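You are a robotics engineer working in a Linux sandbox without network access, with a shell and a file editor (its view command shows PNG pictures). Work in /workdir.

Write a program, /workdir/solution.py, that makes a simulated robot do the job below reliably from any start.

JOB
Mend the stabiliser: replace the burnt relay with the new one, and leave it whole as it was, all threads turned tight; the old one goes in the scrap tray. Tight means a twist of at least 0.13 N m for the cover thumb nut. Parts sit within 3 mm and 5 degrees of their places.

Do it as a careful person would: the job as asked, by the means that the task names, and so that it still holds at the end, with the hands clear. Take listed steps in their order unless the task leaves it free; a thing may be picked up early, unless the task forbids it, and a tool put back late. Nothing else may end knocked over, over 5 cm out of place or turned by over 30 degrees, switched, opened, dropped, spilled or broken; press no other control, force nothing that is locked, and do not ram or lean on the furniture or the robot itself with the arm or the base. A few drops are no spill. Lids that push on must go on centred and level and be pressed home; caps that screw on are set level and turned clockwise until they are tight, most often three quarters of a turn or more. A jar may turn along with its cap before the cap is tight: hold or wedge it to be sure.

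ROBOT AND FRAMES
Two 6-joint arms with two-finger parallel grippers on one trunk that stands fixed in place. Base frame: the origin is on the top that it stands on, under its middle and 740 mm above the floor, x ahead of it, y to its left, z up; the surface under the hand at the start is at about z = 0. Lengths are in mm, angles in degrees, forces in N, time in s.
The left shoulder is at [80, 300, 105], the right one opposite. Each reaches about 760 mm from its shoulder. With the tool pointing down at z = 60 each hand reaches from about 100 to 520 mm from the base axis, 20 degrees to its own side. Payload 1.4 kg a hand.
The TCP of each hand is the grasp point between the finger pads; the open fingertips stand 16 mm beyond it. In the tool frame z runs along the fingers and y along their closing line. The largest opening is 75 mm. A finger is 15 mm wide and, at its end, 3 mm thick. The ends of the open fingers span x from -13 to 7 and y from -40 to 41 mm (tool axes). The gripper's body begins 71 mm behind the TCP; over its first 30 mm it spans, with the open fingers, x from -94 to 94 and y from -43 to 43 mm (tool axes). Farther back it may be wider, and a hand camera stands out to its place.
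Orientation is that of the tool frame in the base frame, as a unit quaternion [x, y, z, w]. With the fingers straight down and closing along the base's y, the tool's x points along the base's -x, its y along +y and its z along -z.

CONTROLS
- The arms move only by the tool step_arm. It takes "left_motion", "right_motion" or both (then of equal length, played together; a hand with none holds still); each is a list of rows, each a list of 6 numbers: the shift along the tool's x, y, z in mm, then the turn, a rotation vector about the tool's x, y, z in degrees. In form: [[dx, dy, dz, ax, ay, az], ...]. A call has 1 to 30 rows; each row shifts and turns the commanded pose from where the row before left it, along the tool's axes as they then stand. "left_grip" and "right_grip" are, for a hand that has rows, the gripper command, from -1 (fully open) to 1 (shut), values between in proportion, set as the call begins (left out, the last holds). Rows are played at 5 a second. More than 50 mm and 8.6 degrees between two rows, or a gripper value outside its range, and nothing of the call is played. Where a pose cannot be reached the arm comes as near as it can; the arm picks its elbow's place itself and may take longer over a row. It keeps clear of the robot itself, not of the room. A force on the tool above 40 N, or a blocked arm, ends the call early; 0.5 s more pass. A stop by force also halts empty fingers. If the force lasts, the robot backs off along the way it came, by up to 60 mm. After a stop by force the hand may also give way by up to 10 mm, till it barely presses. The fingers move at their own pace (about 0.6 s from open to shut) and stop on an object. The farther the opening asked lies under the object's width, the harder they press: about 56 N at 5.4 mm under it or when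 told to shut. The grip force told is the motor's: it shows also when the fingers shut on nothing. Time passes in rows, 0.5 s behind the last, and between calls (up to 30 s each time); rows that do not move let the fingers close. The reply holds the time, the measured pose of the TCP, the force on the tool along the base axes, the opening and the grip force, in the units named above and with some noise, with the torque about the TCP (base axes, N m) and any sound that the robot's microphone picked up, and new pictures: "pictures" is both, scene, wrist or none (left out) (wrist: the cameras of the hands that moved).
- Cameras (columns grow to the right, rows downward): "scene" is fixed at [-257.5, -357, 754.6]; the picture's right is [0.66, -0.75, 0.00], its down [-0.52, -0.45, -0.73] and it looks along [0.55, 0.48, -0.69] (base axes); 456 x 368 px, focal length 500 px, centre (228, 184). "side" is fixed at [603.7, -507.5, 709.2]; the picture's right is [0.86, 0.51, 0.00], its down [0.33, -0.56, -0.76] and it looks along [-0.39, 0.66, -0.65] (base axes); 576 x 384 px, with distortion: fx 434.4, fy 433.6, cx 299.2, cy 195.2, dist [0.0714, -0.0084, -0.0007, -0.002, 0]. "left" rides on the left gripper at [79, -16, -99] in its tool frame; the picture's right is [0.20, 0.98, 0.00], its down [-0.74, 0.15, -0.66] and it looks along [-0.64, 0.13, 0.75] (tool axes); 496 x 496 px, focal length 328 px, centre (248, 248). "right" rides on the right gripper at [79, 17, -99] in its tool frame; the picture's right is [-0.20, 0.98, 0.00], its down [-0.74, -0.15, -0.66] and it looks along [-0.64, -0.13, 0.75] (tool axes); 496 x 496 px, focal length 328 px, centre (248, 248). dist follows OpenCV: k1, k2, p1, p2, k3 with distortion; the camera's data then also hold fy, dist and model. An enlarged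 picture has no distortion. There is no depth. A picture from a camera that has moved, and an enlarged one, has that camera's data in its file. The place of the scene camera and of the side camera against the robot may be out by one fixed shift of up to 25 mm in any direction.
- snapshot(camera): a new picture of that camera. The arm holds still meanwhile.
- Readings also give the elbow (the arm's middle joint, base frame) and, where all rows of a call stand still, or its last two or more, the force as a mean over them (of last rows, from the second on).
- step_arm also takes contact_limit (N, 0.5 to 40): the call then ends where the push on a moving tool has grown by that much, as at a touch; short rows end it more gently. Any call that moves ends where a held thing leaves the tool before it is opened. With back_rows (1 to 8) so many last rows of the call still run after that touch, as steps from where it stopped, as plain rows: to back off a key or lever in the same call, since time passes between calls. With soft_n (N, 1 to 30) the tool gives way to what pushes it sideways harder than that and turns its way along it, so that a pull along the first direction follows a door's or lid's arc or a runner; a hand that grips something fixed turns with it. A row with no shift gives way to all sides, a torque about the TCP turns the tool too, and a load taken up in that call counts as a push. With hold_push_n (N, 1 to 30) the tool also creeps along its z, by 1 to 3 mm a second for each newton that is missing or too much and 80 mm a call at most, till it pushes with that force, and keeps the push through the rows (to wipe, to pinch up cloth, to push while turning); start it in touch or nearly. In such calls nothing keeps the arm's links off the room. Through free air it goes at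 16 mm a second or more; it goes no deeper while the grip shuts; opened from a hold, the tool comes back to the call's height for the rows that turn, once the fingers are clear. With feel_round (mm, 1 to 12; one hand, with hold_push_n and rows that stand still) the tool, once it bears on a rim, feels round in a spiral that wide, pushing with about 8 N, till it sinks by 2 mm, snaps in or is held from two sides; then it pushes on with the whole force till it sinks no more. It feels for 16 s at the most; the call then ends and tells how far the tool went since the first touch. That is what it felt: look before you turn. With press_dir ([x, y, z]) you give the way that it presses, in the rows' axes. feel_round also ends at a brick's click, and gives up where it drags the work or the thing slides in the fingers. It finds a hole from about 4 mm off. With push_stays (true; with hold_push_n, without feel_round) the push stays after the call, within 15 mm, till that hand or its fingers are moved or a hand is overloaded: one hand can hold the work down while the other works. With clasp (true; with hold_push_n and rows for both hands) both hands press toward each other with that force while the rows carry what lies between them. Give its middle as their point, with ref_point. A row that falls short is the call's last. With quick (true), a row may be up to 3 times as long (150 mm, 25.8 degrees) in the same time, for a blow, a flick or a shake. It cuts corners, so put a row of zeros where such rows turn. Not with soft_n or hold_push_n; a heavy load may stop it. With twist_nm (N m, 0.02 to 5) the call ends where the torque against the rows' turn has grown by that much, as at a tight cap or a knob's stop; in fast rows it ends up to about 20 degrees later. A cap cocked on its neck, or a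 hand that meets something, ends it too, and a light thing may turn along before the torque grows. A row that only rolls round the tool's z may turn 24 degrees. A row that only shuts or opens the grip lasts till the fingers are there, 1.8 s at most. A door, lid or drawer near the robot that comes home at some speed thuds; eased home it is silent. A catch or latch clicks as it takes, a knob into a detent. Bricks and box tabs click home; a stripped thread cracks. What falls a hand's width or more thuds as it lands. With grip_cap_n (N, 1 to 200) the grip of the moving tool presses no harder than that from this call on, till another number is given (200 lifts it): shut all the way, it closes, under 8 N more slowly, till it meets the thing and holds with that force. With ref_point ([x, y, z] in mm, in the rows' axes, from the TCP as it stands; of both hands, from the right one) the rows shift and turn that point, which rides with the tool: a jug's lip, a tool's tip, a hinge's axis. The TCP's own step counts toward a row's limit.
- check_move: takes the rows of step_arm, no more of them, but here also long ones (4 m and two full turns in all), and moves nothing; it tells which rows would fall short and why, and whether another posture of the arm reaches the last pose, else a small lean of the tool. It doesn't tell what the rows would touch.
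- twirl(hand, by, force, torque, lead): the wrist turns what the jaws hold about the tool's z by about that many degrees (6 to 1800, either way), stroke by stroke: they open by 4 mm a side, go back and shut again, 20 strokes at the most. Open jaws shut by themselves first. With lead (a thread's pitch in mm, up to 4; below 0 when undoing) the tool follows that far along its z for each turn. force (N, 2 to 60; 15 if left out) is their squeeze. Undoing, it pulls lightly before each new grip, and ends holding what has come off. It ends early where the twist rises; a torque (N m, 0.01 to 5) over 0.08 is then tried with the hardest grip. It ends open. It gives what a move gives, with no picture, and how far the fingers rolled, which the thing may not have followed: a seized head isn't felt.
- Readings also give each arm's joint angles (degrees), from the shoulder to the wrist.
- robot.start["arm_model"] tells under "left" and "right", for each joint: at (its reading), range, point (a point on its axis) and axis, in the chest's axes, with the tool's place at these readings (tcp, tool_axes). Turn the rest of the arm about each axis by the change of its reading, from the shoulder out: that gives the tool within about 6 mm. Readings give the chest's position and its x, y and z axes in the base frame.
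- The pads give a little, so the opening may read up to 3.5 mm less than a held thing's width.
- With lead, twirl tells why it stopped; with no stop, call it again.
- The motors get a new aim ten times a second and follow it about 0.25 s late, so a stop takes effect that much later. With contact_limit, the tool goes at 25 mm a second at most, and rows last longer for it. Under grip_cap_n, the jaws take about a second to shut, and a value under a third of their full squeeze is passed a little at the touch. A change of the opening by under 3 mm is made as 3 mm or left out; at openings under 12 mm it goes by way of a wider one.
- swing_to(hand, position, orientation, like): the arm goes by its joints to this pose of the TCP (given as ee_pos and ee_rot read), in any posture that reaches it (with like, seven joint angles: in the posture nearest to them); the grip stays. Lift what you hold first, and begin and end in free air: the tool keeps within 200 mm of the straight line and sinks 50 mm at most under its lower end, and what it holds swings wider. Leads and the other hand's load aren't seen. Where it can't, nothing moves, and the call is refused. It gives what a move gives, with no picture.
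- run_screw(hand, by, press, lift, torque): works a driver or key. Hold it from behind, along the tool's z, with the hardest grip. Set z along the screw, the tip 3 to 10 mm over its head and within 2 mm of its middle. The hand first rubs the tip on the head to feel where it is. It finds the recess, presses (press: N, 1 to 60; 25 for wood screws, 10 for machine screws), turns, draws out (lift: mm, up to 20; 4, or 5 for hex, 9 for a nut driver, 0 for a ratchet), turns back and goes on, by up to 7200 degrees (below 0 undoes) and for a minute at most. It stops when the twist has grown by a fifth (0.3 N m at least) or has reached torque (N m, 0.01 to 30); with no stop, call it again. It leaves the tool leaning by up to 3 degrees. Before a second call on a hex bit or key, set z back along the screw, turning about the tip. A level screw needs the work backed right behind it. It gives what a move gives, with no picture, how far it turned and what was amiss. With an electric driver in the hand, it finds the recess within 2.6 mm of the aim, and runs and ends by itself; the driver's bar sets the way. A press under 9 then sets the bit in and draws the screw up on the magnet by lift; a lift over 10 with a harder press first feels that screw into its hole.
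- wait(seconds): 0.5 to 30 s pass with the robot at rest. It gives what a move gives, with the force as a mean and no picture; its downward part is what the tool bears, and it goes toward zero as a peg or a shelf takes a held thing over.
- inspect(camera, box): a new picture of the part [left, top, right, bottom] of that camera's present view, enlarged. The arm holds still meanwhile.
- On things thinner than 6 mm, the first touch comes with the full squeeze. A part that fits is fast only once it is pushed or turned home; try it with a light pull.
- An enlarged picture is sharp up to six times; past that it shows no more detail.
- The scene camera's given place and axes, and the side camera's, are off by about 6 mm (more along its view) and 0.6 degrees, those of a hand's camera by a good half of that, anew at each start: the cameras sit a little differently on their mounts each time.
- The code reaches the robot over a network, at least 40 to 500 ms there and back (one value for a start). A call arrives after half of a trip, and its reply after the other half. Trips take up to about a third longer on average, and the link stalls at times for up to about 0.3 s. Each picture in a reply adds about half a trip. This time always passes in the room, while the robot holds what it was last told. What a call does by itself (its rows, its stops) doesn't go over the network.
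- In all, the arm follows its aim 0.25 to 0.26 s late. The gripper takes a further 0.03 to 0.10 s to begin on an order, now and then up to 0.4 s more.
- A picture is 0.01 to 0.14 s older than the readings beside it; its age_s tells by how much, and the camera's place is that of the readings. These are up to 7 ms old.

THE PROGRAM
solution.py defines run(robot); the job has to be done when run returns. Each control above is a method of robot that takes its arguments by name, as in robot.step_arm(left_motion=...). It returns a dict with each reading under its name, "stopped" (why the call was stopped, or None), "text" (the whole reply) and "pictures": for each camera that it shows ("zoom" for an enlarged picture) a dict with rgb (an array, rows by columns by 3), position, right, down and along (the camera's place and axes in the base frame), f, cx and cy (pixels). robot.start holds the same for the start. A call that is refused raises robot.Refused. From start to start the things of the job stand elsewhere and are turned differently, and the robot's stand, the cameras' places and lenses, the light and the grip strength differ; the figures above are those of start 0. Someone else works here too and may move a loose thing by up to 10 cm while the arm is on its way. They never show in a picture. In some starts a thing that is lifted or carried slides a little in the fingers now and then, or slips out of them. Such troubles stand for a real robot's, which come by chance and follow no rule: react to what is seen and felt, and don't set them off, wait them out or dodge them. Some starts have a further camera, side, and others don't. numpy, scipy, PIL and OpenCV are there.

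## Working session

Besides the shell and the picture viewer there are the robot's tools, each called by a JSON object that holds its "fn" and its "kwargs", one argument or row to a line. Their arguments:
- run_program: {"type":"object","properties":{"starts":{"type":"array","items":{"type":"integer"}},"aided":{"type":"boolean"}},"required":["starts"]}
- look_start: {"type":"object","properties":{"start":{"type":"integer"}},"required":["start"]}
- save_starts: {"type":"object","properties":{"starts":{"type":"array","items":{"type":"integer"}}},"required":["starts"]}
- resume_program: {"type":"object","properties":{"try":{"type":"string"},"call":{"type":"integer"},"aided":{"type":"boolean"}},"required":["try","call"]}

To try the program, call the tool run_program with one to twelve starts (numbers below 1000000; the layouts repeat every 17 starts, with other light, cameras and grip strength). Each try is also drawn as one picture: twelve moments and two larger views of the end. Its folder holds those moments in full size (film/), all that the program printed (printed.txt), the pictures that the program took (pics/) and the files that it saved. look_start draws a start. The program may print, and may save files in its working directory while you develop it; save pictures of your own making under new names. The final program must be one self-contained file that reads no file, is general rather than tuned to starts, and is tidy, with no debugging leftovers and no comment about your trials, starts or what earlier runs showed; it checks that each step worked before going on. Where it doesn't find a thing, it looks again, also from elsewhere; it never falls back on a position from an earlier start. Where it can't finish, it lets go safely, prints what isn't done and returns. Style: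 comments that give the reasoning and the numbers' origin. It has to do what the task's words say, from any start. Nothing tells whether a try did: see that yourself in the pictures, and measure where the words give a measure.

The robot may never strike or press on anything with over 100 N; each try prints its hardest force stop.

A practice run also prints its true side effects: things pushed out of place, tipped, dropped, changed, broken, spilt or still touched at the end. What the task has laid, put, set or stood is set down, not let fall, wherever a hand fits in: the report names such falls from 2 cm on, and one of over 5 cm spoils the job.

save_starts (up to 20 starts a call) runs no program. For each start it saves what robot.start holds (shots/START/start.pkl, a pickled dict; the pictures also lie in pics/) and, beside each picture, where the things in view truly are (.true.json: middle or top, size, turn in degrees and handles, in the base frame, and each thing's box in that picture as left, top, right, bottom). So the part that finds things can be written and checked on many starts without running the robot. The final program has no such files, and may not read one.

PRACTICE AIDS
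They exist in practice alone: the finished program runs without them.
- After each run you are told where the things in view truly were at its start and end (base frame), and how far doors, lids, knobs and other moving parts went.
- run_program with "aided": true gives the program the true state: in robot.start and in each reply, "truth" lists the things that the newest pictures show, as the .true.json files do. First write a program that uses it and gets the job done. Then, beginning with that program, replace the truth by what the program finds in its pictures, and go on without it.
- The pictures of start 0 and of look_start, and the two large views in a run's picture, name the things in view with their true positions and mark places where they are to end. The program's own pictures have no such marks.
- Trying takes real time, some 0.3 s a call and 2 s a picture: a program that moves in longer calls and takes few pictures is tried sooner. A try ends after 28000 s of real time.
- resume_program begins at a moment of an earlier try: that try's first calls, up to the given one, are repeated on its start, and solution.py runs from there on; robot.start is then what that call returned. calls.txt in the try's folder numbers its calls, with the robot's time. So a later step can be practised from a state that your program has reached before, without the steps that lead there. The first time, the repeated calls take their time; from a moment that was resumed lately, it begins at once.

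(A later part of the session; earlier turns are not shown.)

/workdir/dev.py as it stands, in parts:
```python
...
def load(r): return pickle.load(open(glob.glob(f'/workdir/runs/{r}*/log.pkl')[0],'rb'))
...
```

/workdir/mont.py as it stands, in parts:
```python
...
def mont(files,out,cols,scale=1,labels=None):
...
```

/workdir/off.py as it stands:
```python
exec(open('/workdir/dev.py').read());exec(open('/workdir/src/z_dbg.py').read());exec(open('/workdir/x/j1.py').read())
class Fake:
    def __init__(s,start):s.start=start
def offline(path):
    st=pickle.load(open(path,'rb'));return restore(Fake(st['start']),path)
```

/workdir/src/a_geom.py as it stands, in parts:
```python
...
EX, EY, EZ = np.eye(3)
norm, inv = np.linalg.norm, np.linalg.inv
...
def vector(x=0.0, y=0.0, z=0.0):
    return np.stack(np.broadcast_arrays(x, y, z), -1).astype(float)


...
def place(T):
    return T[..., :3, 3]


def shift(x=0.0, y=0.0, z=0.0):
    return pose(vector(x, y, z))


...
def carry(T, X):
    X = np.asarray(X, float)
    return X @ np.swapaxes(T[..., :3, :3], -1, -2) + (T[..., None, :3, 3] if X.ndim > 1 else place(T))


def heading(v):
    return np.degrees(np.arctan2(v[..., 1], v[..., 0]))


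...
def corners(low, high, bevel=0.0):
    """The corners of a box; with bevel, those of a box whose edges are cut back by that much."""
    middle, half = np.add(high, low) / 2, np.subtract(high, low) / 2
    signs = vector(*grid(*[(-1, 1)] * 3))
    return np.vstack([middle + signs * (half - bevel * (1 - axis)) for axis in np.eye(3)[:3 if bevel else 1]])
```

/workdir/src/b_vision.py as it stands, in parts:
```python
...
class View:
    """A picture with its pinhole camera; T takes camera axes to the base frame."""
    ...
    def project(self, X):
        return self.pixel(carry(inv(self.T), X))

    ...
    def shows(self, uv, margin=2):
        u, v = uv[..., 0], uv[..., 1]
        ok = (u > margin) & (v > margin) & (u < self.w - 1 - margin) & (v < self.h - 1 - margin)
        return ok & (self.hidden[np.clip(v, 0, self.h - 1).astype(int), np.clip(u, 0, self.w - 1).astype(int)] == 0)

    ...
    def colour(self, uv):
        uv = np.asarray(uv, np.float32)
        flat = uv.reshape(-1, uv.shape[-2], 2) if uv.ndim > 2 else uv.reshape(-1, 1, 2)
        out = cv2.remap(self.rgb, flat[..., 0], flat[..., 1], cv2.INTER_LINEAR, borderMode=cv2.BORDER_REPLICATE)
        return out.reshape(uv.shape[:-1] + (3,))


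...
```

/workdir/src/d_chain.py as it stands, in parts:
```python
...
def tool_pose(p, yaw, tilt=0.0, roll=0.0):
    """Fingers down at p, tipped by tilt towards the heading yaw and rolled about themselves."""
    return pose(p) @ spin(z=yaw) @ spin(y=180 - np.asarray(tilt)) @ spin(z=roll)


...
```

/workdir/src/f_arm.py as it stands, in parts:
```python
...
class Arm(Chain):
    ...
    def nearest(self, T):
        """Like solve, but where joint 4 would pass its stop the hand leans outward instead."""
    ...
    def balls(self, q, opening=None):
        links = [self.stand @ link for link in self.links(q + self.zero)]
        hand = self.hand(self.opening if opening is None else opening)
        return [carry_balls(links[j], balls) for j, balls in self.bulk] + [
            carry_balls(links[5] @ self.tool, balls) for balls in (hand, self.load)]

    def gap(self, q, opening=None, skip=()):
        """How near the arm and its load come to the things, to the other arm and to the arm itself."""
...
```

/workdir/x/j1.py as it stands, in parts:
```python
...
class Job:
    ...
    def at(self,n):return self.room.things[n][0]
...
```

```bash
cd /workdir && head -22 runs/019_start9/printed.txt | cut -c1-200
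```

```text
9.346397936232353 5.222504043267948 -31.32927245541223 58.60901645095945 -74.22615868979976 (array([ 59.2,   4.8, 103.7,  58.3, 106. ,  55.2]), array(29.7)) 8.152520556249856
  see burnt 0.77 88 [-0.8 -0.5  0.5  0.2  0.2 -0.1]
at r 502.2 [241.  -36.6  97.9] F [-1.  -2.  -1.2] Tq [0.02, -0.06, 0.02] op 49.7 0.1  
shut r 503.6 [240.9 -36.6  98.4] F [-1.8 -1.  -0.1] Tq [0.08, -0.11, -0.02] op 34.3 57.1  
over l 511.7 [261.9  30.5 117.2] F [-1.7 -1.2 -0.5] Tq [0.02, 0.06, 0.04] op 0.0 0.1  
press l 513.1 [265.5  29.1 116.1] F [-0.7 -0.4  3. ] Tq [0.09, 0.04, 0.04] op 0.0 0.0  
press l 514.5 [266.5  27.  115.3] F [-0.1  0.3  4.5] Tq [0.01, 0.04, 0.02] op 0.0 0.0  
press l 515.9 [268.1  24.8 114.4] F [-0.5  1.4  7. ] Tq [0.04, 0.04, 0.03] op 0.0 0.1  
press l 517.3 [267.8  24.3 113.5] F [0.  2.4 8.8] Tq [0.02, 0.03, -0.02] op 0.0 0.0  
press l 518.8 [268.   24.  112.5] F [-1.5  3.5 10.9] Tq [-0.02, 0.05, -0.05] op 0.0 0.0  
press l 520.2 [267.9  24.2 111.9] F [-1.7  3.7 13.6] Tq [-0.06, 0.01, -0.04] op 0.0 0.0  
press l 521.6 [267.7  24.4 110.9] F [-1.6  4.8 16.2] Tq [-0.1, 0.07, -0.01] op 0.0 0.1  
press l 523.0 [268.7  24.9 110.1] F [-0.9  3.2 17.5] Tq [-0.11, 0.03, 0.05] op 0.0 0.1  
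press l 524.4 [269.   25.7 107.4] F [-2.   1.6 19. ] Tq [-0.15, 0.04, 0.08] op 0.0 0.1  
press l 525.8 [268.7  26.5 105.5] F [-2.7 -1.1 21.3] Tq [-0.18, 0.11, 0.1] op 0.0 0.1  
press l 527.2 [267.1  27.  103.9] F [-3.6  1.  25.3] Tq [0.86, -0.07, 0.17] op 0.0 0.0  
pull r 528.7 [240.1 -36.   99. ] F [ 0.2 -1.1 -4.4] Tq [0.11, -0.06, 0.02] op 34.3 56.7  
    [-1.8 -1.   9.5  0.6 -0.9 -0.2] [-3.6  2.1 26.3] [267.2  27.  103.9]
pull r 530.1 [240.2 -36.1  99.5] F [ 2.7  3.3 -5.2] Tq [0.1, -0.04, 0.04] op 34.3 56.5  
    [ 0.2 -1.1  7.3  0.9 -0.5  0.2] [-3.   2.2 25.3] [267.2  27.  103.9]
pull r 531.5 [241.2 -36.6  99.8] F [  0.1   0.4 -12.1] Tq [0.16, -0.18, -0.06] op 34.3 56.7  
    [ 2.6  3.2  9.1  0.8 -0.3  0.3] [-3.5  1.8 25.6] [267.2  27.  103.9]
```

```bash
cd /workdir && cat > t24.py <<'E'
exec(open('off.py').read())
j=offline('runs/014_start9/state_open.pkl');S=j.at('chassis');b=j.L
tip=carry(S,vector(-41.3,-87,46));P=tool_pose(tip+7*EZ,heading(tip-b.base)+49,61.8,92)@shift(z=-16)
for p in(place(P),[196.9,-72.2,55.4],[203.3,-77.1,48.8]):
    P[:3,3]=p;q=b.nearest(P);B=b.balls(q,0)
    print(q,B[2])
    for n in('foot','mast','chassis'):
        print('  ',n,[round(float(j.room.gap(x,[k for k in j.room.things if k!=n]+['table'])),1) for x in B[:4]])
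# table extents
import json
from PIL import ImageDraw
ims=[]
for s in (0,2,5,8,11,13,14,16):
    st=pickle.load(open(f'shots/{s}/start.pkl','rb'))
    x,y=np.meshgrid(np.arange(900,-200,-4.),np.arange(900,-900,-4.),indexing='ij')
    for c in('scene','side'):
        if c not in st['pictures']:continue
        v=View(st['pictures'][c]);X=vector(x,y);uv=v.project(X);im=v.colour(uv)*(v.shows(uv)&(carry(inv(v.T),X)[...,2]>0))[...,None]
        im=np.uint8(255*(im/255)**.7);im[(x%200==0)|(y%200==0)]//=2
        ims.append(Image.fromarray(im))
mont(ims,'v/a.png',4)
E
python3 t24.py
```

```text
[ 91.6  23.  114.3  14.4 147.2 -38.5] [[  45.5  -65.3  141.9   40. ]
 [  43.9 -113.1  169.    38. ]]
   foot [193.6, 59.4, 10.0, 32.0]
   mast [162.8, 32.3, 22.6, 49.8]
   chassis [198.2, 175.9, 130.7, 9.6]
[ 91.9  23.8 114.5  13.9 147.4 -38. ] [[  43.3  -65.8  136.8   40. ]
 [  41.4 -113.9  163.5   38. ]]
   foot [191.8, 54.3, 6.6, 30.1]
   mast [159.3, 28.6, 20.2, 47.3]
   chassis [197.2, 173.8, 129.8, 4.5]
[ 91.   25.4 114.1  11.4 146.9 -39.5] [[  49.7  -70.8  130.3   40. ]
 [  48.6 -118.2  158.1   38. ]]
   foot [188.5, 48.2, 9.6, 37.7]
   mast [154.7, 31.4, 26.0, 54.0]
   chassis [193.9, 164.5, 120.9, -2.0]
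```

View /workdir/v/a.png

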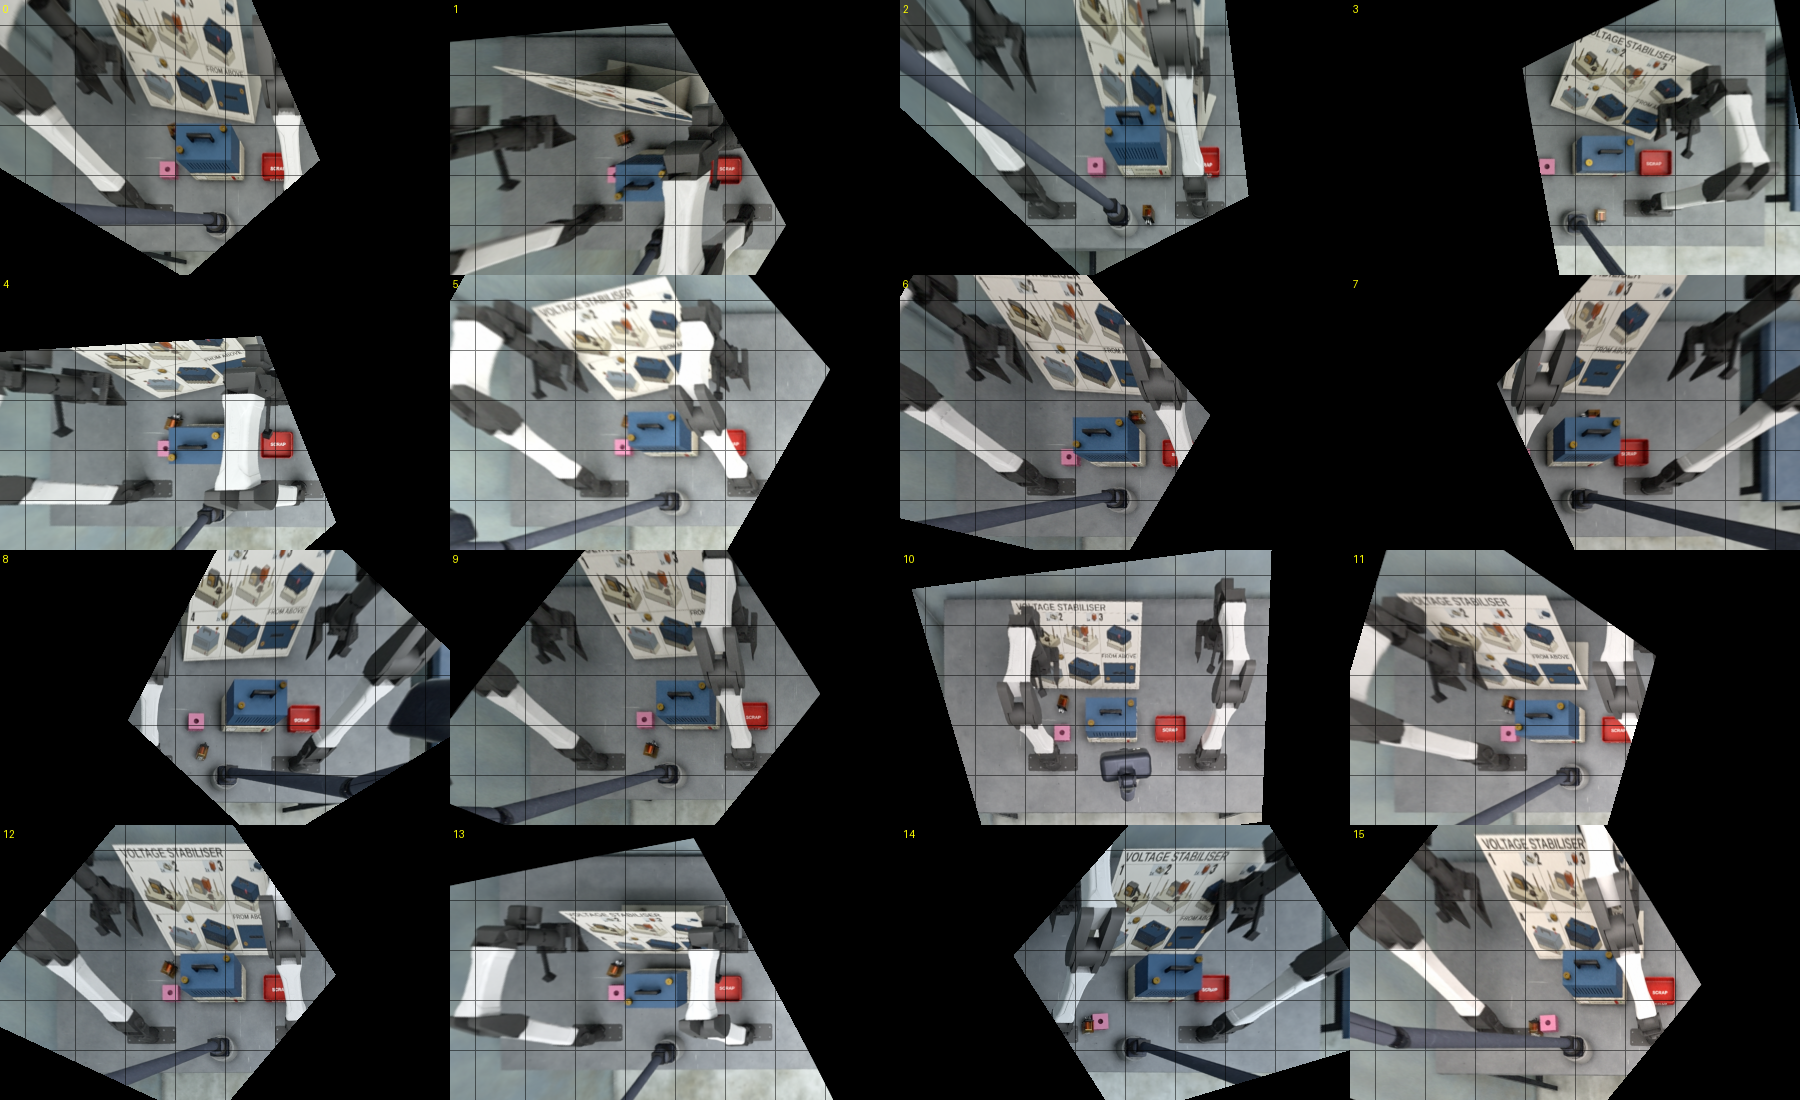

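```bash
cd /workdir && cat > t25.py <<'E'
exec(open('off.py').read())
j=offline('runs/014_start9/state_open.pkl')
ims=[]
for s,c in ((0,'scene'),(0,'side'),(9,'scene'),(2,'side'),(13,'side'),(8,'side'),(16,'side'),(14,'side')):
    st=pickle.load(open(f'shots/{s}/start.pkl','rb'))
    if c not in st['pictures']:continue
    v=View(st['pictures'][c]);im=cv2.resize(np.uint8(255*(v.rgb/255)**.6),None,fx=2,fy=2,interpolation=cv2.INTER_CUBIC)
    for n in('foot','mast','left','right'):
        T,B=j.room.things[n]
        for lo,hi in B:
            X=carry(T,corners(lo,hi));
            if carry(inv(v.T),X)[:,2].min()<30:continue
            cv2.polylines(im,[cv2.convexHull(np.int32(v.project(X)*2))],True,(255,0,0))
    u,w=np.int32(v.project(np.array([0,0,150.]))*2);im=np.pad(im,((400,400),(400,400),(0,0)))
    ims.append(Image.fromarray(im[w+170:w+630,u+170:u+630]))
mont(ims,'v/a.png',4)
E
python3 t25.py
```

```text
(no output)
```

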